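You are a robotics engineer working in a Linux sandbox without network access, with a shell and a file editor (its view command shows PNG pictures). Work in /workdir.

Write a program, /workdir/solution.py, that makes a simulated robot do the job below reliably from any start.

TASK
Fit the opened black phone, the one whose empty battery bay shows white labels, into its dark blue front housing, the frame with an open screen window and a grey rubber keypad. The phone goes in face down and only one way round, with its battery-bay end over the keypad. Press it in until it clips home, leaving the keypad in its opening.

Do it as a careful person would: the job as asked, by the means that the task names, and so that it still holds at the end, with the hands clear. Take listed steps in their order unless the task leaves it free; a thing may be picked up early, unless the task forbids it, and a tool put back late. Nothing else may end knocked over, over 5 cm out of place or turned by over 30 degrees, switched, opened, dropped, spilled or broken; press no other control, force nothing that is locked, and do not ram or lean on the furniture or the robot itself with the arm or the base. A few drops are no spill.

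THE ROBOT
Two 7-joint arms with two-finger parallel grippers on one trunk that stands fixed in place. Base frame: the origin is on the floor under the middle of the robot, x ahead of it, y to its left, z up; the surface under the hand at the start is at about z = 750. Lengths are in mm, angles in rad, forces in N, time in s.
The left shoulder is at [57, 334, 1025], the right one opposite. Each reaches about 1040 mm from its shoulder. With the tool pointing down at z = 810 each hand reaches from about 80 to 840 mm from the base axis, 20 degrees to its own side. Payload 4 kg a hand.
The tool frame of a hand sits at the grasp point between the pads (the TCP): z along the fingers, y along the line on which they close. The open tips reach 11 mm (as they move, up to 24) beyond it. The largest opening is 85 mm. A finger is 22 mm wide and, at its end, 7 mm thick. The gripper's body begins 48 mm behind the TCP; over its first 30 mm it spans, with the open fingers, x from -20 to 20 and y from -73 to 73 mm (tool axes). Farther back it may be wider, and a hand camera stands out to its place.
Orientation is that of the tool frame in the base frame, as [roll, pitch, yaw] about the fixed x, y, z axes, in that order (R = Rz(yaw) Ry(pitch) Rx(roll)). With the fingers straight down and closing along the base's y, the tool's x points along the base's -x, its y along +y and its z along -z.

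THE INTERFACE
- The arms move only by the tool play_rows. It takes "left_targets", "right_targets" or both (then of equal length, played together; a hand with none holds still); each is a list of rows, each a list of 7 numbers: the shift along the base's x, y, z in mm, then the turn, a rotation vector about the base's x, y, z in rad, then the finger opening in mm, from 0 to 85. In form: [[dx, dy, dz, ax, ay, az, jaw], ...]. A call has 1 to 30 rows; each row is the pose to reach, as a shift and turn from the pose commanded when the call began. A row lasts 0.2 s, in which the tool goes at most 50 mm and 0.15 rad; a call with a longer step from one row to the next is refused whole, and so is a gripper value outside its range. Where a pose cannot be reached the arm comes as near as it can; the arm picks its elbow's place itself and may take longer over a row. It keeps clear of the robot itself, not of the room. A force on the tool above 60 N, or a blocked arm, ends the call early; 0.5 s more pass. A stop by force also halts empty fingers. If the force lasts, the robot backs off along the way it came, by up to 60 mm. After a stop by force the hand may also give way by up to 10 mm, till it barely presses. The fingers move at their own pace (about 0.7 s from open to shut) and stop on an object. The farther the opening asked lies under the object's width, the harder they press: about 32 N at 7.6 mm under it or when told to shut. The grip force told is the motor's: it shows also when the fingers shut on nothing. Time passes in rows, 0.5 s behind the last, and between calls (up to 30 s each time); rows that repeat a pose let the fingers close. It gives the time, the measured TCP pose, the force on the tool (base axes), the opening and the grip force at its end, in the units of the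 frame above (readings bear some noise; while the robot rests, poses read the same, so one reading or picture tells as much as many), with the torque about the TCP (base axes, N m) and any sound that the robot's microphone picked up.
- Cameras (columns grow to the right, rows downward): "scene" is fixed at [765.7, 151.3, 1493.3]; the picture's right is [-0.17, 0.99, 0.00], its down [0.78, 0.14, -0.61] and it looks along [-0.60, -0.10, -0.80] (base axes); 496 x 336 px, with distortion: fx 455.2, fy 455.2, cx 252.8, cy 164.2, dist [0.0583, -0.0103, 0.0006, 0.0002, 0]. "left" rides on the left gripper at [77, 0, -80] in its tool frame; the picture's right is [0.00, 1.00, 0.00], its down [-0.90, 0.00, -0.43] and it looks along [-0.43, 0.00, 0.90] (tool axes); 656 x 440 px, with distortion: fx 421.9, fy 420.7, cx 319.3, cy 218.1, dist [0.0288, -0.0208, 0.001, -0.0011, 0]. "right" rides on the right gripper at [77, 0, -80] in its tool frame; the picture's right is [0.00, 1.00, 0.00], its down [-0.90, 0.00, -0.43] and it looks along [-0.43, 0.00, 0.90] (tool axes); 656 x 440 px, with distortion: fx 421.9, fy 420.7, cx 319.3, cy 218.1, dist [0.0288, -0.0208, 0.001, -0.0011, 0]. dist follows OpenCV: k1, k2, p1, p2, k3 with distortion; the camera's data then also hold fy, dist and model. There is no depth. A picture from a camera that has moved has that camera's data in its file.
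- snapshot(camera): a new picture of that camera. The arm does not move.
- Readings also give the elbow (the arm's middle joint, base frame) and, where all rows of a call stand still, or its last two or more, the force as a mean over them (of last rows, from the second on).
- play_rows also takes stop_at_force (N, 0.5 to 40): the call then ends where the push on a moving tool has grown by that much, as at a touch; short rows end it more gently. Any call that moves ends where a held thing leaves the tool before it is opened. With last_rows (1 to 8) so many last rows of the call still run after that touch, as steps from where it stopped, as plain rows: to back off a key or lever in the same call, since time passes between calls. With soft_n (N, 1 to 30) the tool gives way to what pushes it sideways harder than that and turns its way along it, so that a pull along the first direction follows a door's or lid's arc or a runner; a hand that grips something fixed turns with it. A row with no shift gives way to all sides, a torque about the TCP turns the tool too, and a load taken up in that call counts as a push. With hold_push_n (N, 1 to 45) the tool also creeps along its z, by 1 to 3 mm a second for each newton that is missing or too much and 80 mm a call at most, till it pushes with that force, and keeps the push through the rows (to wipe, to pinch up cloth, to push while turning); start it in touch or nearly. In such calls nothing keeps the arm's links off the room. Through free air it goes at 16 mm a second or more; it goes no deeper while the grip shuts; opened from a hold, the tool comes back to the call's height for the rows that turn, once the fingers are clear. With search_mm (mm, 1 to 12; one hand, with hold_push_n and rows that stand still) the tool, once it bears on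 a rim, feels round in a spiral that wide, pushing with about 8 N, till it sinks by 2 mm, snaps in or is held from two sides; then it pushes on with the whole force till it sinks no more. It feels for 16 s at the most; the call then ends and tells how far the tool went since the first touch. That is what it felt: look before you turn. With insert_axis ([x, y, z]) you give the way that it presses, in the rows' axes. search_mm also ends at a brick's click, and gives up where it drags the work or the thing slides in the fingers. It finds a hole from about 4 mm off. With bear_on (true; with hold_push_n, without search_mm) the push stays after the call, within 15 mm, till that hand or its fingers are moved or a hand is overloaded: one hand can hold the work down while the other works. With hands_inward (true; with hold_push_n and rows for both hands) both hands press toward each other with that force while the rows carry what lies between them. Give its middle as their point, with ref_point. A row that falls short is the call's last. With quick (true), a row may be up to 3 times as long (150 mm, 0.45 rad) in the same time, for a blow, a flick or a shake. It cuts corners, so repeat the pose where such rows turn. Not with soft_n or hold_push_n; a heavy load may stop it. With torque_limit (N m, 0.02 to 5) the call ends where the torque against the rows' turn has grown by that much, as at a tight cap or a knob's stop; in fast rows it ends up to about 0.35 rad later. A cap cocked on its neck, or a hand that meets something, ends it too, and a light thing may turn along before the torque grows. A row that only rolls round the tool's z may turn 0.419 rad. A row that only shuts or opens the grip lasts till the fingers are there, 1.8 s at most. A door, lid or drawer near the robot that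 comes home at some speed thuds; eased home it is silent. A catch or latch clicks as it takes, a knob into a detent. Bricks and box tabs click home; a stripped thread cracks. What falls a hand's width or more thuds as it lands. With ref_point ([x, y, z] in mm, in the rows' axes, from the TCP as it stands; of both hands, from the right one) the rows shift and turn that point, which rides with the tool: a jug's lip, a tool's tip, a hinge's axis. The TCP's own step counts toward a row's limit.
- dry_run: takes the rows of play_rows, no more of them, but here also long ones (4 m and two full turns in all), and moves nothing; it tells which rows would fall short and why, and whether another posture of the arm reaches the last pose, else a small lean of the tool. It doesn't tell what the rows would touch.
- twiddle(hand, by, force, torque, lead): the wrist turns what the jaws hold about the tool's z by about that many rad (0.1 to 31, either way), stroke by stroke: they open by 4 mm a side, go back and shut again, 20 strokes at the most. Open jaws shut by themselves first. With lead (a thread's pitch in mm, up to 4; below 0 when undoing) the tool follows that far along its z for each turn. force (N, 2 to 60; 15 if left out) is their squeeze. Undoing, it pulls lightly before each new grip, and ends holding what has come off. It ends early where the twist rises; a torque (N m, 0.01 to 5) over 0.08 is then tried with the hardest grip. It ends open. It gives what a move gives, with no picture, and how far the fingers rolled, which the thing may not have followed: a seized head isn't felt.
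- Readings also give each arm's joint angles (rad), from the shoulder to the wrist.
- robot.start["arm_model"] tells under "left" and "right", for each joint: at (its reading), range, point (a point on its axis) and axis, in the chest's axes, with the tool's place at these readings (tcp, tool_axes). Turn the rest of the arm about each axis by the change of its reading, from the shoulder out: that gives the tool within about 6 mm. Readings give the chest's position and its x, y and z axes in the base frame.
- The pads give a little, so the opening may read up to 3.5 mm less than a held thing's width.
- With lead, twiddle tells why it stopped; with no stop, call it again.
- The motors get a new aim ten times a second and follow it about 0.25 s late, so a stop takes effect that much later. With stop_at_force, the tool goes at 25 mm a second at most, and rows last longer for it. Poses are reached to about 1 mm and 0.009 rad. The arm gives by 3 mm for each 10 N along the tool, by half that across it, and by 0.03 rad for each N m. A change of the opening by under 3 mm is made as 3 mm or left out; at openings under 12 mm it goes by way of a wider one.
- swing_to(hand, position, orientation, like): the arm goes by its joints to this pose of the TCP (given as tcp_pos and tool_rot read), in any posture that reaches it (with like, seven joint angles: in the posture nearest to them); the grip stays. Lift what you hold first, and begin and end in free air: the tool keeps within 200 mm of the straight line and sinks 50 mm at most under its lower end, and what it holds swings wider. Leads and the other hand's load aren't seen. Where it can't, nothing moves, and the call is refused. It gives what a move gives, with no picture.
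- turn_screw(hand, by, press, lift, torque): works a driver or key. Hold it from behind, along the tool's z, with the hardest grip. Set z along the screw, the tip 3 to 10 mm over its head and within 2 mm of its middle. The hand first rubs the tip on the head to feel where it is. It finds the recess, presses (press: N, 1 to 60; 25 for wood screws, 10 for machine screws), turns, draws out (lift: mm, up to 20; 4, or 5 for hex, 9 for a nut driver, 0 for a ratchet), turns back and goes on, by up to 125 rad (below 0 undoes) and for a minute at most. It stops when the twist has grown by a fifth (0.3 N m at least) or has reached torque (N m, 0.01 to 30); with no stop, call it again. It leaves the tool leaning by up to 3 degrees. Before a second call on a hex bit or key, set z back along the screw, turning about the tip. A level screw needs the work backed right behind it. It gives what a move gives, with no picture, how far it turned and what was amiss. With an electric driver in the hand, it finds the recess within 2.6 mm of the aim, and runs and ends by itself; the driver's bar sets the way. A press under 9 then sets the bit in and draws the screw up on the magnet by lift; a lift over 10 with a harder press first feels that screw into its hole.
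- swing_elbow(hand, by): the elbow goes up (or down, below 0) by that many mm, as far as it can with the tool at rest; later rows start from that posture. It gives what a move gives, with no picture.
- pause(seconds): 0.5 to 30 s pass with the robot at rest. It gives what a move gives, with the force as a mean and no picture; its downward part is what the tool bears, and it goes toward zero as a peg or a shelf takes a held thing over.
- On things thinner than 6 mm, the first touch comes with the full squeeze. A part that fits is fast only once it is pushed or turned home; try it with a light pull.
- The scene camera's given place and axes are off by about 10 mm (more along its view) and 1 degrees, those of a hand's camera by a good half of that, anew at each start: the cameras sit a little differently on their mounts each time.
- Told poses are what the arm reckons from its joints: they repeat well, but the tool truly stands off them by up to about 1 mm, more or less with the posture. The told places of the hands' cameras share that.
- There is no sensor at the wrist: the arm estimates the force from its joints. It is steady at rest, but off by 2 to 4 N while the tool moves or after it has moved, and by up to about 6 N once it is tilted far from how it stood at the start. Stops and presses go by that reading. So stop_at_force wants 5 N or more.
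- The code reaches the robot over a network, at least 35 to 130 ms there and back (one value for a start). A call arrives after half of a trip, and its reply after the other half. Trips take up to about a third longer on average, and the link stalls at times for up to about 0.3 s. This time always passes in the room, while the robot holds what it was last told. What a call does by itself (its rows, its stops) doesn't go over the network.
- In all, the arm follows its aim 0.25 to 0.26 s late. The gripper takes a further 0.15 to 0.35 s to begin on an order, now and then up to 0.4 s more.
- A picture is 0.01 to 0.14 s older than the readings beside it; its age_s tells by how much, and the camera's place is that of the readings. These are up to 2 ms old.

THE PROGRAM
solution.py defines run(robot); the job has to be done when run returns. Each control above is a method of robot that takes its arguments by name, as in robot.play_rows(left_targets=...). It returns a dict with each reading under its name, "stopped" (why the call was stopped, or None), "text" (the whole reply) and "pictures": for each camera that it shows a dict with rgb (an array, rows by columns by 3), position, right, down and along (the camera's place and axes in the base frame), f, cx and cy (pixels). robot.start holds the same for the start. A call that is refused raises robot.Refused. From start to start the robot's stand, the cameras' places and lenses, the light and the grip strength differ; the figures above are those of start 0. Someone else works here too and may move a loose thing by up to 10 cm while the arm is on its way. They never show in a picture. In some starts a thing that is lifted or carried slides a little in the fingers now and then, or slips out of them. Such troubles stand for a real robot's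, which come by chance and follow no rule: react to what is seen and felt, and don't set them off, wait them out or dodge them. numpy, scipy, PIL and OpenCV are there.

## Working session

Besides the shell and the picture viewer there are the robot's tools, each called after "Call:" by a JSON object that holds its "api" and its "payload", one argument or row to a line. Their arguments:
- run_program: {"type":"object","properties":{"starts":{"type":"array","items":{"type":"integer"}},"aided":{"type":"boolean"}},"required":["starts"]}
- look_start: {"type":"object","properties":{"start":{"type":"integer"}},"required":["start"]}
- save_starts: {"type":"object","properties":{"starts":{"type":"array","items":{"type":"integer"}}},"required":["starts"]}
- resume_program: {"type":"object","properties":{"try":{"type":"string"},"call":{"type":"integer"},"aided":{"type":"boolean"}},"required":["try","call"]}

Start 0 reads:
time: 0.0
left_tcp_pos: [516.8, 308.2, 970.3]
left_tool_rot: [3.14, -0.002, -3.14]
left_contact_force: [0.0, 0.0, 0.0]
left_wrist_torque: [0.0, 0.0, 0.0]
left_grip_width: 85.0
left_grip_force: 0.0
left_joint angles: [-0.625, 0.716, -1.197, 1.55, 0.677, 1.347, 2.496]
left_elbow: [275.0, 497.0, 1346.0]
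right_tcp_pos: [535.7, -92.0, 993.4]
right_tool_rot: [3.142, 0.0, -3.142]
right_contact_force: [0.0, 0.0, 0.0]
right_wrist_torque: [0.0, 0.0, 0.0]
right_grip_width: 85.0
right_grip_force: 0.1
right_joint angles: [0.183, 0.628, -0.524, 1.232, 0.307, 1.358, 2.456]
right_elbow: [301.7, -292.0, 1366.9]
chest position: [-0.3, -0.0, 1025.0]
chest axes: [[1.0, 0.0, 0.0], [0.0, 1.0, 0.0], [0.0, 0.0, 1.0]]
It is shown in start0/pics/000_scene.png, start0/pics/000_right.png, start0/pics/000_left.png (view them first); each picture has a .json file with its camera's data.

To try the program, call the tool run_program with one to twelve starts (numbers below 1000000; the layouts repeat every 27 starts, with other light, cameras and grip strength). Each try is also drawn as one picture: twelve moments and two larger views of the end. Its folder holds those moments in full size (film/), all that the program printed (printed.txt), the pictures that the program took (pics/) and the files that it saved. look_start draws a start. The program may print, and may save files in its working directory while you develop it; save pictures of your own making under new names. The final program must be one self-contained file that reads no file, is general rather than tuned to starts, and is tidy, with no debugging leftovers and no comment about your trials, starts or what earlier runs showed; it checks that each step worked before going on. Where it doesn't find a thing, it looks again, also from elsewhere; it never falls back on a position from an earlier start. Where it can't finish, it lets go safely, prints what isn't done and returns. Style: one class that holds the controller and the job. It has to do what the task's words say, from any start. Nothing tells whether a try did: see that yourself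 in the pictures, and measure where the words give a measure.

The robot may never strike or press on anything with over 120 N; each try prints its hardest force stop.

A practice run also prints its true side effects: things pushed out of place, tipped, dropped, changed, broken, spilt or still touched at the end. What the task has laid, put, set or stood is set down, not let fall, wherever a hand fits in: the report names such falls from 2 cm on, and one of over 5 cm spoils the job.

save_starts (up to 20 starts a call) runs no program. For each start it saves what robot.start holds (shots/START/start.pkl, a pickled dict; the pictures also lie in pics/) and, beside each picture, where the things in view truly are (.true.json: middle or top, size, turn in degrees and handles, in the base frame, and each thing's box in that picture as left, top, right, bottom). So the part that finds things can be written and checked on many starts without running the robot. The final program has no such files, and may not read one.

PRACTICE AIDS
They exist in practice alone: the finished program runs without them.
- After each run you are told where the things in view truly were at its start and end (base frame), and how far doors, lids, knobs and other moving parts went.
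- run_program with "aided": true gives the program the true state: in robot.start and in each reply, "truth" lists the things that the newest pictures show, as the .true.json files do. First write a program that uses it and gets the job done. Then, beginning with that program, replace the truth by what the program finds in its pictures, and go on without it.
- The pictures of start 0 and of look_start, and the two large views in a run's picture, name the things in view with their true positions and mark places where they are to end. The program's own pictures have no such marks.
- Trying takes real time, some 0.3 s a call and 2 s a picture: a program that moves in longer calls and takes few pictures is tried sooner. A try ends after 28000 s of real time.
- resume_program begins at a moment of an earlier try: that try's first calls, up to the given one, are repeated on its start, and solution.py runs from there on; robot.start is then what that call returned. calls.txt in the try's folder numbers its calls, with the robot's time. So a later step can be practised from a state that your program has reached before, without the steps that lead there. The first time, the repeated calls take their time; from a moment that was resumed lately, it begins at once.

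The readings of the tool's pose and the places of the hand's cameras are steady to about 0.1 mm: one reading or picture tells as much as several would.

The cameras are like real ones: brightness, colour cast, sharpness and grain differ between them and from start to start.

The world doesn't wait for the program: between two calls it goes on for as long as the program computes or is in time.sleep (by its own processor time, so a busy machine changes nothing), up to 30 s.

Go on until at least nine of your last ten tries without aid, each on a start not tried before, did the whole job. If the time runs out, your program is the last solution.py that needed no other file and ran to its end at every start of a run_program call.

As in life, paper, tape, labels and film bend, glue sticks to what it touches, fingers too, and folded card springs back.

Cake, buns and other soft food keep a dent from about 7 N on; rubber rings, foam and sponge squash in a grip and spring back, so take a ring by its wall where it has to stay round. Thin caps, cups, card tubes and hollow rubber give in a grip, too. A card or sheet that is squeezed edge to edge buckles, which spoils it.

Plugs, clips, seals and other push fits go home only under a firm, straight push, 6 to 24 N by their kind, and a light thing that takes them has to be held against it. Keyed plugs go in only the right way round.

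```bash
cd /workdir; ls -laR . | head -50; cat start0/pics/*.json; nproc; free -g; python3 -c "import cv2, scipy, numpy; print(cv2.__version__, scipy.__version__, numpy.__version__)"
```

```text
.:
total 16
drwxr-xr-x  4 agent agent 4096 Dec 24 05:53 .
drwxr-xr-x 22 root  root  4096 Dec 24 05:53 ..
drwxr-xr-x  2 agent agent 4096 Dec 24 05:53 pics
drwxr-xr-x  3 agent agent 4096 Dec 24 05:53 start0

./pics:
total 8
drwxr-xr-x 2 agent agent 4096 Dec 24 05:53 .
drwxr-xr-x 4 agent agent 4096 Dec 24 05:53 ..

./start0:
total 12
drwxr-xr-x 3 agent agent 4096 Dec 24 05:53 .
drwxr-xr-x 4 agent agent 4096 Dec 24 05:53 ..
drwxr-xr-x 2 agent agent 4096 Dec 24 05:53 pics

./start0/pics:
total 1128
drwxr-xr-x 2 agent agent   4096 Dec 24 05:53 .
drwxr-xr-x 3 agent agent   4096 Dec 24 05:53 ..
-rw-r--r-- 1 agent agent    270 Jan  1  1970 000_left.json
-rw-r--r-- 1 agent agent 383924 Jan  1  1970 000_left.png
-rw-r--r-- 1 agent agent    273 Jan  1  1970 000_right.json
-rw-r--r-- 1 agent agent 467924 Jan  1  1970 000_right.png
-rw-r--r-- 1 agent agent    273 Jan  1  1970 000_scene.json
-rw-r--r-- 1 agent agent 275081 Jan  1  1970 000_scene.png
{"position": [440.0, 307.4, 1049.6], "right": [0.0004, 1.0, 0.0009], "down": [0.9033, -0.0007, 0.429], "along": [0.4291, 0.0006, -0.9033], "f": 421.9, "cx": 319.3, "cy": 218.1, "fy": 420.7, "dist": [0.0288, -0.0208, 0.001, -0.0011, 0], "model": "radial", "age_s": 0.125}{"position": [459.2, -92.0, 1071.8], "right": [0.0016, 1.0, -0.0006], "down": [0.9022, -0.0012, 0.4313], "along": [0.4313, -0.0012, -0.9022], "f": 421.9, "cx": 319.3, "cy": 218.1, "fy": 420.7, "dist": [0.0288, -0.0208, 0.001, -0.0011, 0], "model": "radial", "age_s": 0.123}{"position": [765.7, 151.3, 1493.3], "right": [-0.1696, 0.9855, 0.0], "down": [0.7846, 0.135, -0.6051], "along":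 [-0.5963, -0.1026, -0.7962], "f": 455.2, "cx": 252.8, "cy": 164.2, "fy": 455.2, "dist": [0.0583, -0.0103, 0.0006, 0.0002, 0], "model": "radial", "age_s": 0.109}2
               total        used        free      shared  buff/cache   available
Mem:               3           0           3           0           0           3
Swap:              0           0           0
4.12.0 1.16.1 2.3.5
```

View /workdir/start0/pics/000_scene.png

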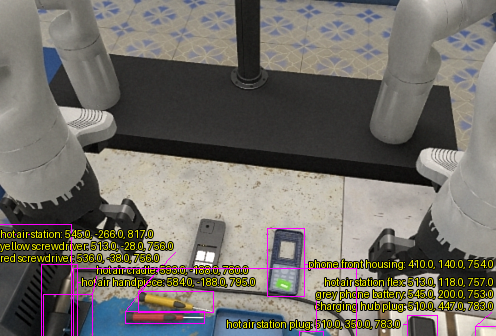

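View /workdir/start0/pics/000_right.png

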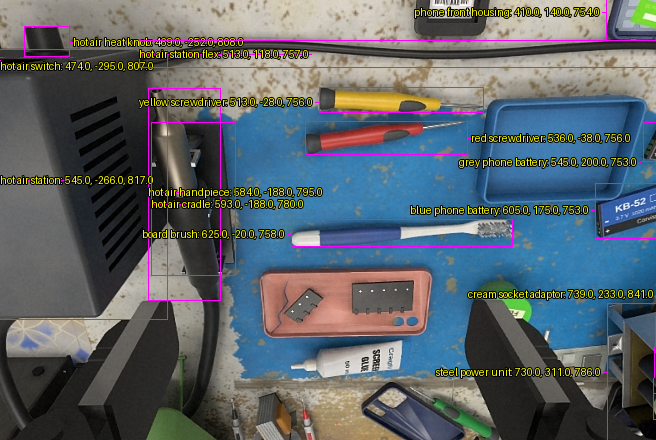

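View /workdir/start0/pics/000_left.png

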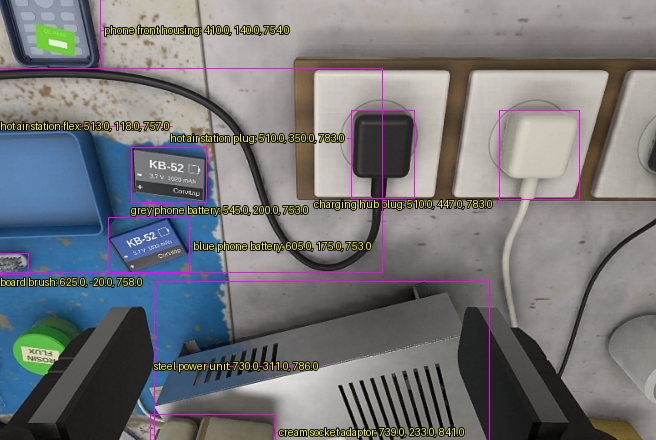

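Call:
{"api": "save_starts", "payload": {
  "starts": [0,1,2,3,4,5,6,7,8,9,10,11,12,13]
}}

```text
shots/0: start.pkl, pics/000_scene.true.json, pics/000_right.true.json, pics/000_left.true.json
shots/1: start.pkl, pics/000_scene.true.json, pics/000_right.true.json, pics/000_left.true.json
shots/2: start.pkl, pics/000_scene.true.json, pics/000_right.true.json, pics/000_left.true.json
shots/3: start.pkl, pics/000_scene.true.json, pics/000_right.true.json, pics/000_left.true.json
shots/4: start.pkl, pics/000_scene.true.json, pics/000_right.true.json, pics/000_left.true.json
shots/5: start.pkl, pics/000_scene.true.json, pics/000_right.true.json, pics/000_left.true.json
shots/6: start.pkl, pics/000_scene.true.json, pics/000_right.true.json, pics/000_left.true.json
shots/7: start.pkl, pics/000_scene.true.json, pics/000_right.true.json, pics/000_left.true.json
shots/8: start.pkl, pics/000_scene.true.json, pics/000_right.true.json, pics/000_left.true.json
shots/9: start.pkl, pics/000_scene.true.json, pics/000_right.true.json, pics/000_left.true.json
shots/10: start.pkl, pics/000_scene.true.json, pics/000_right.true.json, pics/000_left.true.json
shots/11: start.pkl, pics/000_scene.true.json, pics/000_right.true.json, pics/000_left.true.json
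shots/12: start.pkl, pics/000_scene.true.json, pics/000_right.true.json, pics/000_left.true.json
shots/13: start.pkl, pics/000_scene.true.json, pics/000_right.true.json, pics/000_left.true.json
```

Call:
{"api": "look_start", "payload": {
  "start": 1
}}

```text
time: 0.0
left_tcp_pos: [522.6, 149.9, 961.4]
left_tool_rot: [3.141, 0.0, 3.141]
left_contact_force: [0.0, 0.0, 0.0]
left_wrist_torque: [0.0, 0.0, 0.0]
left_grip_width: 85.2
left_grip_force: 0.0
left_joint angles: [0.054, 0.571, -0.524, 1.44, 0.293, 1.208, 2.531]
left_elbow: [285.0, 323.9, 1379.9]
right_tcp_pos: [480.0, -255.7, 1008.7]
right_tool_rot: [3.141, 0.0, 3.141]
right_contact_force: [0.0, 0.0, 0.0]
right_wrist_torque: [0.0, 0.0, 0.0]
right_grip_width: 85.2
right_grip_force: 0.1
right_joint angles: [-0.452, 0.471, -0.942, 1.58, 0.393, 1.292, 2.594]
right_elbow: [223.9, -418.9, 1401.9]
chest position: [-0.1, 0.0, 1024.8]
chest axes: [[1.0, 0.0, 0.0], [0.0, 1.0, 0.0], [0.0, 0.0, 1.0]]
pictures: runs/002_start1/pics/000_scene.png, runs/002_start1/pics/000_right.png, runs/002_start1/pics/000_left.png
```

```bash
cd /workdir; ls shots/0 shots/0/pics; cat shots/0/pics/000_scene.true.json; python3 -c "
import pickle
s=pickle.load(open('shots/0/start.pkl','rb'))
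for k,v in s.items():
    if k=='pictures':
        for c,p in v.items(): print(c,{a:(b if a!='rgb' else b.shape) for a,b in p.items()})
    else: print(k,':',v)
"
```

```text
shots/0:
pics
start.pkl

shots/0/pics:
000_left.json
000_left.png
000_left.true.json
000_right.json
000_right.png
000_right.true.json
000_scene.json
000_scene.png
000_scene.true.json
{"time_s": 0.0, "things": [{"name": "phone front housing", "centre": [410.0, 140.0, 754.0], "size": [52.0, 119.0, 7.0], "yaw": 90.0, "tilt": 0, "foot_top_z": [750.0, 757.0], "box": [267, 228, 304, 296]}, {"name": "hot air station plug", "centre": [510.0, 350.0, 783.0], "size": [36.0, 40.0, 43.0], "yaw": 90.0, "tilt": 0, "foot_top_z": [761.0, 804.0], "box": [407, 315, 437, 340]}, {"name": "charging hub plug", "centre": [510.0, 447.0, 783.0], "size": [36.0, 40.0, 43.0], "yaw": 90.0, "tilt": 0, "foot_top_z": [761.0, 804.0], "box": [475, 326, 507, 341]}, {"name": "hot air handpiece", "centre": [584.0, -188.0, 795.0], "size": [184.0, 32.0, 32.0], "yaw": -180.0, "tilt": 15, "foot_top_z": [756.0, 834.0], "box": [41, 264, 77, 340]}, {"name": "red screwdriver", "centre": [536.0, -38.0, 756.0], "size": [124.0, 15.0, 15.0], "yaw": 98.0, "tilt": 1, "foot_top_z": [748.0, 765.0], "box": [125, 311, 204, 323]}, {"name": "yellow screwdriver", "centre": [513.0, -28.0, 756.0], "size": [124.0, 15.0, 15.0], "yaw": 87.0, "tilt": 1, "foot_top_z": [748.0, 765.0], "box": [138, 291, 213, 312]}, {"name": "grey phone battery", "centre": [545.0, 200.0, 753.0], "size": [34.0, 53.0, 5.0], "yaw": 172.0, "tilt": 0, "foot_top_z": [750.0, 755.0], "box": [299, 331, 323, 338]}, {"name": "hot air station", "centre": [545.0, -266.0, 817.0], "size": [100.0, 136.0, 135.0], "yaw": -90.0, "tilt": 0, "foot_top_z": [750.0, 885.0], "box": [-12, 224, 71, 341]}, {"name":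 "hot air heat knob", "centre": [469.0, -252.0, 808.0], "handles": [[468.0, -252.0, 808.0]], "moves": "turns", "axis": [1.0, 0.0, 0.0], "pivot": [477.0, -252.0, 808.0], "now": -0.0, "shut_open": [-120.0, 120.0]}, {"name": "board brush", "centre": [625.0, -20.0, 758.0], "size": [190.0, 15.0, 17.0], "yaw": 94.0, "tilt": 0, "foot_top_z": [750.0, 767.0], "handles": [[628.0, -58.0, 754.0]]}, {"name": "hot air cradle", "centre": [593.0, -188.0, 780.0], "size": [44.0, 128.0, 60.0], "yaw": 90.0, "tilt": 0, "foot_top_z": [750.0, 810.0], "box": [43, 294, 92, 340]}, {"name": "cream socket adaptor", "centre": [739.0, 233.0, 841.0], "size": [84.0, 54.0, 38.0], "yaw": 80.0, "tilt": 0, "foot_top_z": [822.0, 860.0]}, {"name": "blue phone battery", "centre": [605.0, 175.0, 753.0], "size": [34.0, 53.0, 5.0], "yaw": -160.0, "tilt": 0, "foot_top_z": [750.0, 755.0]}, {"name": "steel power unit", "centre": [730.0, 311.0, 786.0], "size": [250.0, 120.0, 72.0], "yaw": 107.0, "tilt": 0, "foot_top_z": [750.0, 822.0]}, {"name": "hot air switch", "centre": [474.0, -295.0, 807.0], "handles": [[472.0, -295.0, 807.0]], "moves": "turns", "axis": [0.0, -1.0, 0.0], "pivot": [477.0, -295.0, 808.0], "now": 12.0, "shut_open": [12.0, -12.0]}, {"name": "hot air station flex", "centre": [513.0, 118.0, 757.0], "corners": [[485.0, -215.0, 764.0], [485.0, -215.0, 764.0], [623.0, 324.0, 756.0], [543.0, 350.0, 794.0]], "top_z": 794.0, "box": [73, 268, 356, 339]}]}stopped : None
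text : time: 0.0
left_tcp_pos: [516.8, 308.2, 970.3]
left_tool_rot: [3.14, -0.002, -3.14]
left_contact_force: [0.0, 0.0, 0.0]
left_wrist_torque: [0.0, 0.0, 0.0]
left_grip_width: 85.0
left_grip_force: 0.0
left_joint angles: [-0.625, 0.716, -1.197, 1.55, 0.677, 1.347, 2.496]
left_elbow: [275.0, 497.0, 1346.0]
right_tcp_pos: [535.7, -92.0, 993.4]
right_tool_rot: [3.142, 0.0, -3.142]
right_contact_force: [0.0, 0.0, 0.0]
right_wrist_torque: [0.0, 0.0, 0.0]
right_grip_width: 85.0
right_grip_force: 0.1
right_joint angles: [0.183, 0.628, -0.524, 1.232, 0.307, 1.358, 2.456]
right_elbow: [301.7, -292.0, 1366.9]
chest position: [-0.3, -0.0, 1025.0]
chest axes: [[1.0, 0.0, 0.0], [0.0, 1.0, 0.0], [0.0, 0.0, 1.0]]
time : 0.0
left_tcp_pos : [516.8, 308.2, 970.3]
left_tool_rot : [3.14, -0.002, -3.14]
left_contact_force : [0.0, 0.0, 0.0]
left_wrist_torque : [0.0, 0.0, 0.0]
left_grip_width : 85.0
left_grip_force : 0.0
left_joint angles : [-0.625, 0.716, -1.197, 1.55, 0.677, 1.347, 2.496]
left_elbow : [275.0, 497.0, 1346.0]
right_tcp_pos : [535.7, -92.0, 993.4]
right_tool_rot : [3.142, 0.0, -3.142]
right_contact_force : [0.0, 0.0, 0.0]
right_wrist_torque : [0.0, 0.0, 0.0]
right_grip_width : 85.0
right_grip_force : 0.1
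right_joint angles : [0.183, 0.628, -0.524, 1.232, 0.307, 1.358, 2.456]
right_elbow : [301.7, -292.0, 1366.9]
chest position : [-0.3, -0.0, 1025.0]
chest axes : [[1.0, 0.0, 0.0], [0.0, 1.0, 0.0], [0.0, 0.0, 1.0]]
scene {'position': array([ 765.7,  151.3, 1493.3]), 'right': array([-0.1696,  0.9855,  0.    ]), 'down': array([ 0.7846,  0.135 , -0.6051]), 'along': array([-0.5963, -0.1026, -0.7962]), 'f': 455.2, 'cx': 252.8, 'cy': 164.2, 'fy': 455.2, 'dist': array([ 0.0583, -0.0103,  0.0006,  0.0002,  0.    ]), 'model': 'radial', 'age_s': 0.109, 'rgb': (336, 496, 3)}
right {'position': array([ 459.2,  -92. , 1071.8]), 'right': array([ 1.6e-03,  1.0e+00, -6.0e-04]), 'down': array([ 0.9022, -0.0012,  0.4313]), 'along': array([ 0.4313, -0.0012, -0.9022]), 'f': 421.9, 'cx': 319.3, 'cy': 218.1, 'fy': 420.7, 'dist': array([ 0.0288, -0.0208,  0.001 , -0.0011,  0.    ]), 'model': 'radial', 'age_s': 0.123, 'rgb': (440, 656, 3)}
left {'position': array([ 440. ,  307.4, 1049.6]), 'right': array([4.e-04, 1.e+00, 9.e-04]), 'down': array([ 9.033e-01, -7.000e-04,  4.290e-01]), 'along': array([ 4.291e-01,  6.000e-04, -9.033e-01]), 'f': 421.9, 'cx': 319.3, 'cy': 218.1, 'fy': 420.7, 'dist': array([ 0.0288, -0.0208,  0.001 , -0.0011,  0.    ]), 'model': 'radial', 'age_s': 0.125, 'rgb': (440, 656, 3)}
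arm_model : {'left': {'at': [-0.62518, 0.71558, -1.19677, 1.54968, 0.67719, 1.34739, 2.49634], 'range': [[-3.05433, 3.05433], [-2.19911, 2.19911], [-3.05433, 3.05433], [0.03491, 2.53073], [-3.05433, 3.05433], [-2.04204, 2.04204], [-3.05433, 3.05433]], 'point': [[60.0, 330.0, -128.4], [56.9, 334.4, 0.0], [165.0, 420.3, 158.8], [274.7, 496.6, 321.4], [434.9, 370.1, 278.7], [517.4, 308.0, 255.0], [516.9, 308.1, 87.5]], 'axis': [[0.0, 0.0, -1.0], [-0.5853, 0.8108, 0.0], [0.532, 0.384, 0.7547], [0.3557, 0.7074, -0.6108], [0.7795, -0.5851, -0.2237], [0.6003, 0.7997, 0.0], [-0.0018, 0.0013, -1.0]], 'slides': [False, False, False, False, False, False, False], 'tcp': [516.7, 308.3, -54.5], 'tool_axes': [[-1.0, -0.0013, 0.0018], [-0.0013, 1.0, 0.0013], [-0.0018, 0.0013, -1.0]]}, 'right': {'at': [0.18256, 0.62762, -0.52412, 1.2329, 0.30631, 1.35752, 2.45481], 'range': [[-3.05433, 3.05433], [-2.19911, 2.19911], [-3.05433, 3.05433], [0.03491, 2.53073], [-3.05433, 3.05433], [-2.04204, 2.04204], [-3.05433, 3.05433]], 'point': [[60.0, -330.0, -128.4], [61.0, -335.3, 0.0], [183.6, -319.1, 170.3], [301.6, -291.8, 342.5], [455.6, -157.6, 300.3], [535.5, -91.9, 277.9], [535.5, -91.8, 110.4]], 'axis': [[0.0, 0.0, 1.0], [-0.1815, 0.9834, 0.0], [-0.5775, -0.1066, -0.8094], [-0.5555, 0.7778, 0.2939], [-0.7559, -0.6197, 0.2114], [-0.6341, 0.7732, -0.0009], [-0.0008, 0.0005, 1.0]], 'slides': [False, False, False, False, False, False, False], 'tcp': [535.7, -91.9, -31.6], 'tool_axes': [[-1.0, -0.0002, -0.0008], [-0.0002, 1.0, -0.0005], [0.0008, -0.0005, -1.0]]}}
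```

```bash
cd /workdir; cat > mont.py <<'E'
import sys, cv2, numpy as np
def mont(files, out, cols=3, scale=1.0):
    ims=[cv2.imread(f) if isinstance(f,str) else f for f in files]
    h=max(i.shape[0] for i in ims); w=max(i.shape[1] for i in ims)
    rows=(len(ims)+cols-1)//cols
    M=np.zeros((rows*h,cols*w,3),np.uint8)
    for k,i in enumerate(ims):
        M[(k//cols)*h:(k//cols)*h+i.shape[0],(k%cols)*w:(k%cols)*w+i.shape[1]]=i
    if scale!=1: M=cv2.resize(M,None,fx=scale,fy=scale,interpolation=cv2.INTER_CUBIC if scale>1 else cv2.INTER_AREA)
    cv2.imwrite(out,M)
if __name__=='__main__':
    mont(sys.argv[4:],sys.argv[1],int(sys.argv[2]),float(sys.argv[3]))
E
mkdir -p tmp; python3 mont.py tmp/m.png 4 1 shots/{0,1,2,3,4,5,6,7,8,9,10,11}/pics/000_scene.png
```

```text
(no output)
```

View /workdir/tmp/m.png

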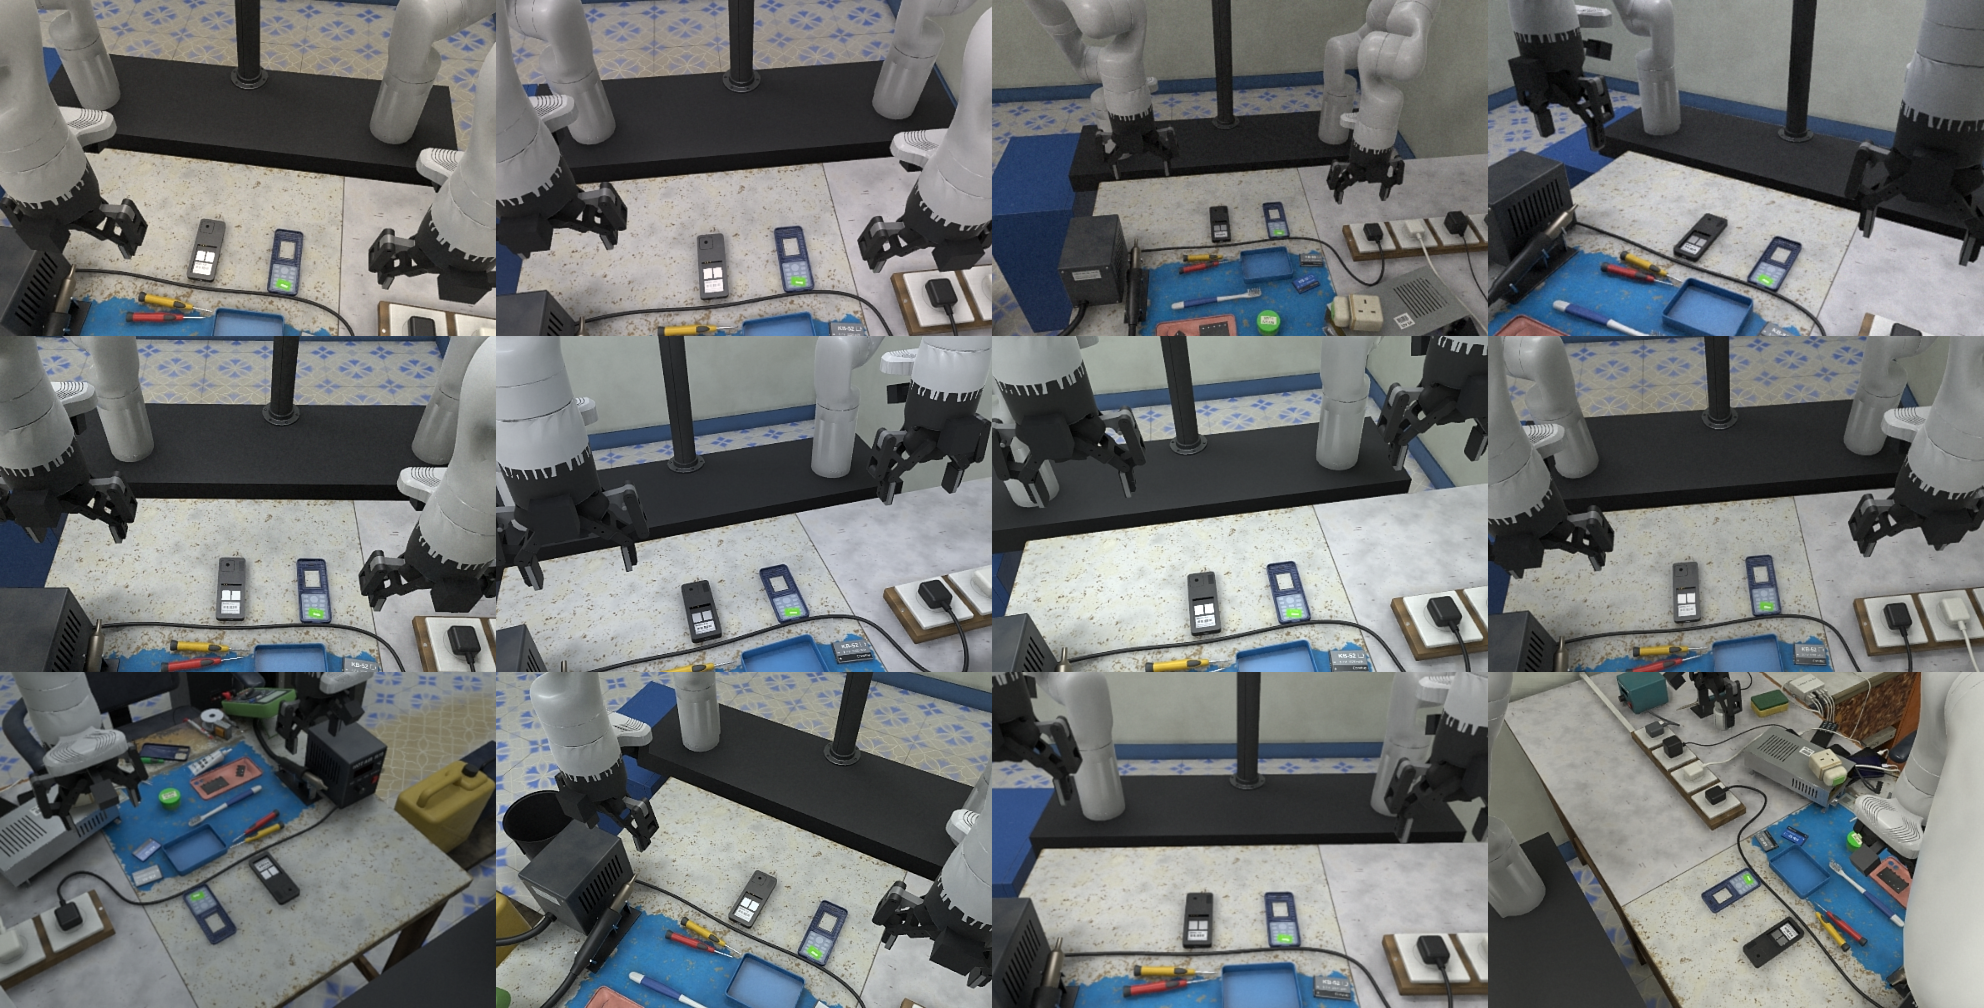

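Call:
{"api": "save_starts", "payload": {
  "starts": [14,15,16,17,18,19,20,21,22,23,24,25,26]
}}

```text
shots/14: start.pkl, pics/000_scene.true.json, pics/000_right.true.json, pics/000_left.true.json
shots/15: start.pkl, pics/000_scene.true.json, pics/000_right.true.json, pics/000_left.true.json
shots/16: start.pkl, pics/000_scene.true.json, pics/000_right.true.json, pics/000_left.true.json
shots/17: start.pkl, pics/000_scene.true.json, pics/000_right.true.json, pics/000_left.true.json
shots/18: start.pkl, pics/000_scene.true.json, pics/000_right.true.json, pics/000_left.true.json
shots/19: start.pkl, pics/000_scene.true.json, pics/000_right.true.json, pics/000_left.true.json
shots/20: start.pkl, pics/000_scene.true.json, pics/000_right.true.json, pics/000_left.true.json
shots/21: start.pkl, pics/000_scene.true.json, pics/000_right.true.json, pics/000_left.true.json
shots/22: start.pkl, pics/000_scene.true.json, pics/000_right.true.json, pics/000_left.true.json
shots/23: start.pkl, pics/000_scene.true.json, pics/000_right.true.json, pics/000_left.true.json
shots/24: start.pkl, pics/000_scene.true.json, pics/000_right.true.json, pics/000_left.true.json
shots/25: start.pkl, pics/000_scene.true.json, pics/000_right.true.json, pics/000_left.true.json
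shots/26: start.pkl, pics/000_scene.true.json, pics/000_right.true.json, pics/000_left.true.json
```

```bash
cd /workdir; python3 -c "
import json,glob,pickle
names=set()
for s in range(27):
    seen={}
    for c in ['scene','left','right']:
        try: t=json.load(open(f'shots/{s}/pics/000_{c}.true.json'))
        except: continue
        for th in t['things']:
            names.add(th['name']); seen[th['name']]=th
    st=pickle.load(open(f'shots/{s}/start.pkl','rb'))
    print(s, st['left_tcp_pos'], st['right_tcp_pos'], st['pictures']['scene']['position'], st['pictures']['scene']['rgb'].shape, st['pictures']['left']['rgb'].shape,st['pictures']['left']['f'])
    for n,th in seen.items():
        if 'phone' in n and 'batter' not in n or 'keypad' in n: print('    ',n,th.get('centre'),th.get('size'),th.get('yaw'),th.get('foot_top_z'))
print(names)
"
```

```text
0 [516.8, 308.2, 970.3] [535.7, -92.0, 993.4] [ 765.7  151.3 1493.3] (336, 496, 3) (440, 656, 3) 421.9
     phone front housing [410.0, 140.0, 754.0] [52.0, 119.0, 7.0] 90.0 [750.0, 757.0]
1 [522.6, 149.9, 961.4] [480.0, -255.7, 1008.7] [ 761.6  -86.4 1479.8] (336, 496, 3) (440, 656, 3) 421.9
     phone front housing [410.0, 40.0, 754.0] [52.0, 119.0, 7.0] 90.0 [750.0, 757.0]
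     rubber keypad [441.0, 40.0, 751.0] [42.0, 46.0, 2.0] 90.0 [750.0, 753.0]
2 [538.1, 239.3, 938.1] [507.4, -194.6, 1022.8] [1188.3  -69.5 1575.1] (336, 496, 3) (440, 656, 3) 421.9
     phone front housing [410.0, 90.0, 754.0] [52.0, 119.0, 7.0] 90.0 [750.0, 757.0]
     rubber keypad [441.0, 90.0, 751.0] [42.0, 46.0, 2.0] 90.0 [750.0, 753.0]
3 [530.9, 334.8, 965.6] [528.0, -130.0, 977.2] [ 944.3  341.3 1266. ] (336, 496, 3) (440, 656, 3) 421.9
     phone front housing [410.0, 140.0, 754.0] [52.0, 119.0, 7.0] 90.0 [750.0, 757.0]
     black phone charger [510.0, 544.0, 792.0] [36.0, 40.0, 61.0] 90.0 [761.0, 822.0]
4 [527.0, 132.5, 950.8] [473.3, -268.8, 1011.2] [ 782.   -65.7 1464.6] (336, 496, 3) (440, 656, 3) 421.9
     phone front housing [410.0, 40.0, 754.0] [52.0, 119.0, 7.0] 90.0 [750.0, 757.0]
     rubber keypad [441.0, 40.0, 751.0] [42.0, 46.0, 2.0] 90.0 [750.0, 753.0]
5 [486.0, 242.8, 985.9] [513.7, -177.6, 986.8] [ 901.3  -98.4 1334.6] (336, 496, 3) (440, 656, 3) 421.9
     phone front housing [410.0, 90.0, 754.0] [52.0, 119.0, 7.0] 90.0 [750.0, 757.0]
     rubber keypad [441.0, 90.0, 751.0] [42.0, 46.0, 2.0] 90.0 [750.0, 753.0]
     opened keypad phone [410.0, -50.0, 756.0] [47.0, 114.0, 10.0] 90.0 [750.0, 761.0]
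6 [454.2, 298.2, 1044.7] [447.5, -107.5, 1047.5] [ 854.1   28.4 1375.1] (336, 496, 3) (440, 656, 3) 421.9
     phone front housing [410.0, 140.0, 754.0] [52.0, 119.0, 7.0] 90.0 [750.0, 757.0]
     opened keypad phone [410.0, 0.0, 756.0] [47.0, 114.0, 10.0] 90.0 [750.0, 761.0]
     rubber keypad [441.0, 140.0, 751.0] [42.0, 46.0, 2.0] 90.0 [750.0, 753.0]
7 [509.9, 188.6, 1030.7] [490.3, -234.1, 1025.3] [ 770.   -55.9 1492.1] (336, 496, 3) (440, 656, 3) 421.9
     phone front housing [410.0, 40.0, 754.0] [52.0, 119.0, 7.0] 90.0 [750.0, 757.0]
     opened keypad phone [410.0, -100.0, 756.0] [47.0, 114.0, 10.0] 90.0 [750.0, 761.0]
8 [510.0, 186.9, 986.6] [507.9, -193.2, 958.0] [   5.2  254.1 1477.5] (336, 496, 3) (440, 656, 3) 421.9
     phone front housing [410.0, 90.0, 754.0] [52.0, 119.0, 7.0] 90.0 [750.0, 757.0]
     rubber keypad [441.0, 90.0, 751.0] [42.0, 46.0, 2.0] 90.0 [750.0, 753.0]
     opened keypad phone [410.0, -50.0, 756.0] [47.0, 114.0, 10.0] 90.0 [750.0, 761.0]
9 [510.9, 275.0, 1005.2] [514.8, -174.0, 968.8] [ 782.7  183.1 1476.1] (336, 496, 3) (440, 656, 3) 421.9
     phone front housing [410.0, 140.0, 754.0] [52.0, 119.0, 7.0] 90.0 [750.0, 757.0]
     rubber keypad [441.0, 140.0, 751.0] [42.0, 46.0, 2.0] 90.0 [750.0, 753.0]
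10 [501.7, 207.9, 1006.1] [460.1, -289.4, 1036.9] [ 939.8  -55.1 1347.2] (336, 496, 3) (440, 656, 3) 421.9
     phone front housing [410.0, 40.0, 754.0] [52.0, 119.0, 7.0] 90.0 [750.0, 757.0]
     rubber keypad [441.0, 40.0, 751.0] [42.0, 46.0, 2.0] 90.0 [750.0, 753.0]
     black phone charger [510.0, 444.0, 792.0] [36.0, 40.0, 61.0] 90.0 [761.0, 822.0]
11 [536.7, 323.7, 994.6] [521.7, -151.6, 1003.6] [ 146.  -311.3 1512.4] (336, 496, 3) (440, 656, 3) 421.9
     phone front housing [410.0, 90.0, 754.0] [52.0, 119.0, 7.0] 90.0 [750.0, 757.0]
     black phone charger [510.0, 494.0, 792.0] [36.0, 40.0, 61.0] 90.0 [761.0, 822.0]
     opened keypad phone [410.0, -50.0, 756.0] [47.0, 114.0, 10.0] 90.0 [750.0, 761.0]
12 [485.2, 380.5, 1016.4] [522.8, -147.8, 944.6] [ 847.8  238.5 1455.7] (336, 496, 3) (440, 656, 3) 421.9
     phone front housing [410.0, 140.0, 754.0] [52.0, 119.0, 7.0] 90.0 [750.0, 757.0]
     opened keypad phone [410.0, 0.0, 756.0] [47.0, 114.0, 10.0] 90.0 [750.0, 761.0]
     black phone charger [510.0, 544.0, 792.0] [36.0, 40.0, 61.0] 90.0 [761.0, 822.0]
     cracked phone shell [702.0, -65.0, 753.0] [158.0, 75.0, 6.0] 91.0 [750.0, 756.0]
13 [592.0, 210.4, 945.8] [511.2, -281.7, 1046.9] [ 966.6  -11.1 1390. ] (336, 496, 3) (440, 656, 3) 421.9
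     phone front housing [410.0, 40.0, 754.0] [52.0, 119.0, 7.0] 90.0 [750.0, 757.0]
     lilac smartphone [775.0, 349.0, 754.0] [62.0, 8.0, 122.0] 86.0 [750.0, 758.0]
     rubber keypad [441.0, 40.0, 751.0] [42.0, 46.0, 2.0] 90.0 [750.0, 753.0]
14 [587.5, 219.8, 953.3] [499.3, -214.6, 1023.8] [  29.2  456.9 1386.5] (336, 496, 3) (440, 656, 3) 421.9
     phone front housing [410.0, 90.0, 754.0] [52.0, 119.0, 7.0] 90.0 [750.0, 757.0]
     rubber keypad [441.0, 90.0, 751.0] [42.0, 46.0, 2.0] 90.0 [750.0, 753.0]
15 [527.4, 129.6, 952.8] [497.8, -217.4, 975.9] [ 792.1 -200.7 1409.3] (336, 496, 3) (440, 656, 3) 421.9
     phone front housing [410.0, 40.0, 754.0] [52.0, 119.0, 7.0] 90.0 [750.0, 757.0]
     rubber keypad [441.0, 40.0, 751.0] [42.0, 46.0, 2.0] 90.0 [750.0, 753.0]
     opened keypad phone [410.0, -100.0, 756.0] [47.0, 114.0, 10.0] 90.0 [750.0, 761.0]
16 [507.3, 194.7, 1031.4] [439.1, -136.7, 1045.3] [  52.5  368.5 1460.4] (336, 496, 3) (440, 656, 3) 421.9
     phone front housing [410.0, 90.0, 754.0] [52.0, 119.0, 7.0] 90.0 [750.0, 757.0]
     opened keypad phone [410.0, -50.0, 756.0] [47.0, 114.0, 10.0] 90.0 [750.0, 761.0]
     rubber keypad [441.0, 90.0, 751.0] [42.0, 46.0, 2.0] 90.0 [750.0, 753.0]
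17 [516.3, 169.3, 1022.2] [493.3, -227.9, 1031.7] [  25.  -395.  1453.7] (336, 496, 3) (440, 656, 3) 421.9
     phone front housing [410.0, 40.0, 754.0] [52.0, 119.0, 7.0] 90.0 [750.0, 757.0]
     rubber keypad [441.0, 40.0, 751.0] [42.0, 46.0, 2.0] 90.0 [750.0, 753.0]
18 [497.3, 218.5, 1002.5] [542.8, -220.3, 964.6] [-146.5  468.7 1746.7] (336, 496, 3) (440, 656, 3) 421.9
     phone front housing [410.0, 90.0, 754.0] [52.0, 119.0, 7.0] 90.0 [750.0, 757.0]
     cracked phone shell [702.0, -115.0, 753.0] [158.0, 75.0, 6.0] 91.0 [750.0, 756.0]
     rubber keypad [441.0, 90.0, 751.0] [42.0, 46.0, 2.0] 90.0 [750.0, 753.0]
19 [497.6, 218.0, 1042.7] [474.6, -265.0, 1043.1] [ 932.7   15.6 1364.2] (336, 496, 3) (440, 656, 3) 421.9
     phone front housing [410.0, 40.0, 754.0] [52.0, 119.0, 7.0] 90.0 [750.0, 757.0]
     black phone charger [510.0, 444.0, 792.0] [36.0, 40.0, 61.0] 90.0 [761.0, 822.0]
     opened keypad phone [410.0, -100.0, 756.0] [47.0, 114.0, 10.0] 90.0 [750.0, 761.0]
20 [560.2, 312.3, 986.4] [442.1, -126.6, 1043.6] [ 864.4  126.8 1449.6] (336, 496, 3) (440, 656, 3) 421.9
     phone front housing [410.0, 90.0, 754.0] [52.0, 119.0, 7.0] 90.0 [750.0, 757.0]
     black phone charger [510.0, 494.0, 792.0] [36.0, 40.0, 61.0] 90.0 [761.0, 822.0]
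     opened keypad phone [410.0, -50.0, 756.0] [47.0, 114.0, 10.0] 90.0 [750.0, 761.0]
     lilac smartphone [775.0, 399.0, 754.0] [62.0, 8.0, 122.0] 86.0 [750.0, 758.0]
21 [529.6, 122.2, 957.1] [488.0, -239.0, 983.6] [ 807.1 -183.2 1413.8] (336, 496, 3) (440, 656, 3) 421.9
     phone front housing [410.0, 40.0, 754.0] [52.0, 119.0, 7.0] 90.0 [750.0, 757.0]
     rubber keypad [441.0, 40.0, 751.0] [42.0, 46.0, 2.0] 90.0 [750.0, 753.0]
22 [491.3, 231.3, 992.7] [496.9, -219.8, 972.0] [ 911.   135.3 1318.2] (336, 496, 3) (440, 656, 3) 421.9
     phone front housing [410.0, 90.0, 754.0] [52.0, 119.0, 7.0] 90.0 [750.0, 757.0]
     rubber keypad [441.0, 90.0, 751.0] [42.0, 46.0, 2.0] 90.0 [750.0, 753.0]
     opened keypad phone [410.0, -50.0, 756.0] [47.0, 114.0, 10.0] 90.0 [750.0, 761.0]
23 [524.2, 143.0, 968.6] [558.7, -307.8, 956.8] [ 793.3  -73.8 1505.6] (336, 496, 3) (440, 656, 3) 421.9
     phone front housing [410.0, 40.0, 754.0] [52.0, 119.0, 7.0] 90.0 [750.0, 757.0]
     rubber keypad [441.0, 40.0, 751.0] [42.0, 46.0, 2.0] 90.0 [750.0, 753.0]
24 [490.0, 235.3, 1010.4] [504.0, -202.9, 985.0] [ 964.     9.4 1774.6] (336, 496, 3) (440, 656, 3) 421.9
     phone front housing [410.0, 90.0, 754.0] [52.0, 119.0, 7.0] 90.0 [750.0, 757.0]
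     opened keypad phone [410.0, -50.0, 756.0] [47.0, 114.0, 10.0] 90.0 [750.0, 761.0]
     rubber keypad [441.0, 90.0, 751.0] [42.0, 46.0, 2.0] 90.0 [750.0, 753.0]
25 [508.2, 192.5, 1037.2] [435.5, -147.6, 1047.2] [ 794.6   14.  1447.9] (336, 496, 3) (440, 656, 3) 421.9
     phone front housing [410.0, 90.0, 754.0] [52.0, 119.0, 7.0] 90.0 [750.0, 757.0]
     opened keypad phone [410.0, -50.0, 756.0] [47.0, 114.0, 10.0] 90.0 [750.0, 761.0]
     rubber keypad [441.0, 90.0, 751.0] [42.0, 46.0, 2.0] 90.0 [750.0, 753.0]
26 [480.0, 254.7, 993.7] [512.9, -180.7, 987.0] [ 898.9 -110.4 1340.5] (336, 496, 3) (440, 656, 3) 421.9
     phone front housing [410.0, 90.0, 754.0] [52.0, 119.0, 7.0] 90.0 [750.0, 757.0]
     opened keypad phone [410.0, -50.0, 756.0] [47.0, 114.0, 10.0] 90.0 [750.0, 761.0]
     rubber keypad [441.0, 90.0, 751.0] [42.0, 46.0, 2.0] 90.0 [750.0, 753.0]
{'hot air station plug', 'blister of spare parts', 'red screwdriver', 'cream socket adaptor', 'steel power unit', 'rubber keypad', 'hot air handpiece', 'grey phone battery', 'hot air cradle', 'black phone charger', 'hot air switch', 'board shield', 'hot air station', 'lilac smartphone', 'yellow screwdriver', 'board brush', 'cracked phone shell', 'green flux lid', 'phone front housing', 'charging hub plug', 'hot air heat knob', 'hot air station flex', 'loudspeaker module', 'parts tray', 'blue phone battery', 'opened keypad phone'}
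```

```bash
cd /workdir; cat > base.py <<'E'
import numpy as np, pickle, math
from scipy.spatial.transform import Rotation as Rot
def down(yaw=0.0, tilt=0.0):
    return Rot.from_euler('z',yaw)*Rot.from_euler('y',tilt)*Rot.from_euler('xyz',[np.pi,0,np.pi])
class A:
    def __init__(s,robot,hand):
        s.r=robot; s.h=hand; s.last=robot.start
        s.p=np.array(s.last[hand+'_tcp_pos'],float); s.R=Rot.from_euler('xyz',s.last[hand+'_tool_rot']); s.jaw=85
        s.log=[]
    def go(s,p=None,R=None,jaw=None,step=40,hold=0,**kw):
        p=s.p if p is None else np.array(p,float); R=s.R if R is None else R
        if jaw is not None: s.jaw=jaw
        d=p-s.p; w=(R*s.R.inv()).as_rotvec()
        n=max(1,math.ceil(np.linalg.norm(d)/step),math.ceil(np.linalg.norm(w)/0.13))
        rows=[list(d*k/n)+list(w*k/n)+[s.jaw] for k in range(1,n+1)]
        rows+=[rows[-1]]*hold
        s.last=s.r.play_rows(**{s.h+'_targets':[[float(v) for v in r] for r in rows]},**kw)
        s.p=p; s.R=R
        L=s.last
        print('go',np.round(p,1),'->',L[s.h+'_tcp_pos'],L[s.h+'_tool_rot'],'F',L[s.h+'_contact_force'],'T',L[s.h+'_wrist_torque'],'w',L[s.h+'_grip_width'],L[s.h+'_grip_force'],L['stopped'],list(L.get('pictures',{}).keys()))
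        return L
    def snap(s,cam=None):
        r=s.r.snapshot(camera=cam or s.h); s.log.append(r); return r
    def save(s):
        pickle.dump(s.log,open('log.pkl','wb'))
E
cat base.py > solution.py; cat >> solution.py <<'E'
def run(robot):
    a=A(robot,'right')
    L=a.go([360,40,950],down())
    print(L['text']); print(L.keys())
    r=a.snap(); print(r['text']); print(r.keys())
    for y in (0,140):
        a.go([400,y,850],down()); a.snap()
        a.go([410,y,800],down()); a.snap()
        a.go([445,y,810],down(0,-0.445*-1)); a.snap()
        a.go([410,y,850],down())
        a.go([410,y,800],down(np.pi/2)); a.snap()
        a.go([410,y,850],down())
    a.save()
E
```

```text
(no output)
```

Call:
{"api": "run_program", "payload": {
  "starts": [0],
  "aided": true
}}

```text
start 0: the program ran to its end; ended at 26 s after 22 calls; force stops 0; side effects: none; picture: runs/004_start0/film.png
truly, at the start (base frame, mm): phone front housing middle [410.0, 140.0, 754.0], turned 90.0 degrees; hot air station plug middle [510.0, 350.0, 783.0], turned 90.0 degrees; charging hub plug middle [510.0, 447.0, 783.0], turned 90.0 degrees; hot air handpiece middle [584.0, -188.0, 795.0], turned -180.0 degrees; red screwdriver middle [536.0, -38.0, 756.0], turned 98.0 degrees; yellow screwdriver middle [513.0, -28.0, 756.0], turned 87.0 degrees; grey phone battery middle [545.0, 200.0, 753.0], turned 172.0 degrees; hot air station middle [545.0, -266.0, 817.0], turned -90.0 degrees; hot air heat knob middle [469.0, -252.0, 808.0], turned to -0.0 degrees (shut -120.0, open 120.0); board brush middle [625.0, -20.0, 758.0], turned 94.0 degrees; hot air cradle middle [593.0, -188.0, 780.0], turned 90.0 degrees; cream socket adaptor middle [739.0, 233.0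, 841.0], turned 80.0 degrees; blue phone battery middle [605.0, 175.0, 753.0], turned -160.0 degrees; steel power unit middle [730.0, 311.0, 786.0], turned 107.0 degrees; hot air switch middle [474.0, -295.0, 807.0], turned to 12.0 degrees (shut 12.0, open -12.0); hot air station flex middle [513.0, 118.0, 757.0]
truly, at the end (base frame, mm): phone front housing middle [410.0, 140.0, 754.0], turned 90.0 degrees; rubber keypad middle [441.0, 140.0, 751.0], turned 90.0 degrees; hot air station flex middle [513.0, 118.0, 757.0]; opened keypad phone middle [410.0, 0.0, 756.0], turned 90.0 degrees; parts tray middle [550.0, 95.0, 759.0], turned 92.0 degrees; grey phone battery middle [545.0, 200.0, 753.0], turned 172.0 degrees; hot air station plug middle [510.0, 350.0, 783.0], turned 90.0 degrees; blue phone battery middle [605.0, 175.0, 753.0], turned -160.0 degrees; charging hub plug middle [510.0, 447.0, 783.0], turned 90.0 degrees; yellow screwdriver middle [513.0, -28.0, 756.0], turned 87.0 degrees; red screwdriver middle [536.0, -38.0, 756.0], turned 98.0 degrees; cream socket adaptor middle [739.0, 233.0, 841.0], turned 80.0 degrees; steel power unit middle [730.0, 311.0, 786.0], turned 107.0 degrees; black phone charger middle [510.0, 544.0, 792.0], turned 90.0 degrees; board brush middle [625.0, -20.0, 758.0], turned 94.0 degrees; green flux lid middle [698.0, 78.0, 771.0], turned -100.0 degrees
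truly, parts that move: hot air heat knob turns from -120 (shut) to 120 (open) degrees: -0 at the start, -0 to -0 on the way, -0 at the end; hot air switch turns from 12 (shut) to -12 (open) degrees: 12 at the start, 12 to 12 on the way, 12 at the end
6.0]
right_tcp_pos: [359.4, 40.3, 949.6]
right_tool_rot: [-3.14, 0.002, -3.142]
right_contact_force: [0.1, 0.5, 2.1]
right_wrist_torque: [-0.03, 0.13, 0.19]
right_grip_width: 85.0
right_grip_force: 0.0
right_joint angles: [0.534, 0.548, -0.562, 1.534, 0.312, 1.15, 1.983]
right_elbow: [248.9, -225.0, 1385.9]
right joints allow a turn about the tool's z of: [6.283, -1.745]
chest position: [-0.3, -0.0, 1025.0]
chest axes: [[1.0, 0.0, 0.0], [0.0, 1.0, 0.0], [0.0, 0.0, 1.0]]
dict_keys(['stopped', 'text', 'time', 'left_tcp_pos', 'left_tool_rot', 'left_contact_force', 'left_wrist_torque', 'left_grip_width', 'left_grip_force', 'left_joint angles', 'left_elbow', 'right_tcp_pos', 'right_tool_rot', 'right_contact_force', 'right_wrist_torque', 'right_grip_width', 'right_grip_force', 'right_joint angles', 'right_elbow', "right joints allow a turn about the tool's z of", 'chest position', 'chest axes', 'truth', 'pictures'])
taken
dict_keys(['stopped', 'text', 'taken', 'truth', 'pictures'])
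go [400.   0. 850.] -> [399.7, 0.2, 849.8] [3.142, -0.002, -3.142] F [-0.5, 0.5, 0.3] T [-0.21, -0.08, 0.13] w 85.0 0.0 None []
go [410.   0. 800.] -> [410.0, 0.3, 799.5] [3.142, 0.0, -3.142] F [-0.4, 0.5, 2.6] T [0.08, 0.05, 0.08] w 85.0 0.1 None []
go [445.   0. 810.] -> [444.6, -0.6, 810.4] [3.14, -0.445, -3.14] F [2.0, 2.2, -0.4] T [-0.36, 0.33, 0.2] w 85.0 0.1 None []
go [410.   0. 850.] -> [410.0, 0.0, 850.0] [3.136, 0.002, 3.14] F [-0.4, 0.9, -0.5] T [-0.07, 0.08, 0.15] w 85.0 0.2 None []
go [410.   0. 800.] -> [410.0, -0.5, 799.9] [-3.14, 0.002, -1.569] F [-1.0, 0.4, 1.7] T [0.0, -0.06, 0.15] w 85.0 0.0 None []
go [410.   0. 850.] -> [409.5, 0.6, 849.6] [3.14, 0.004, 3.138] F [-1.0, 0.6, 0.9] T [0.16, -0.04, 0.05] w 85.0 0.0 None []
go [400. 140. 850.] -> [399.4, 140.2, 849.5] [-3.138, 0.002, 3.14] F [-0.7, 0.6, 0.6] T [0.01, 0.07, 0.02] w 85.0 0.0 None []
go [410. 140. 800.] -> [409.8, 140.3, 799.7] [3.141, 0.002, 3.14] F [-2.0, 1.6, 0.4] T [-0.12, -0.13, 0.0] w 85.0 0.1 None []
go [445. 140. 810.] -> [444.3, 140.5, 809.6] [-3.14, -0.447, -3.14] F [-2.5, 2.1, 1.6] T [-0.35, -0.15, 0.42] w 85.0 0.1 None []
go [410. 140. 850.] -> [410.2, 139.5, 850.2] [3.14, 0.0, 3.138] F [0.4, 1.5, 1.9] T [-0.23, 0.06, 0.08] w 85.0 0.1 None []
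go [410. 140. 800.] -> [409.6, 140.3, 800.0] [-3.14, 0.004, -1.569] F [-1.2, 1.0, 0.4] T [0.06, -0.04, -0.03] w 85.0 0.1 None []
go [410. 140. 850.] -> [410.1, 140.1, 849.1] [-3.14, 0.0, -3.141] F [1.6, 1.1, 0.8] T [-0.05, 0.13, 0.13] w 85.0 0.1 None []
```

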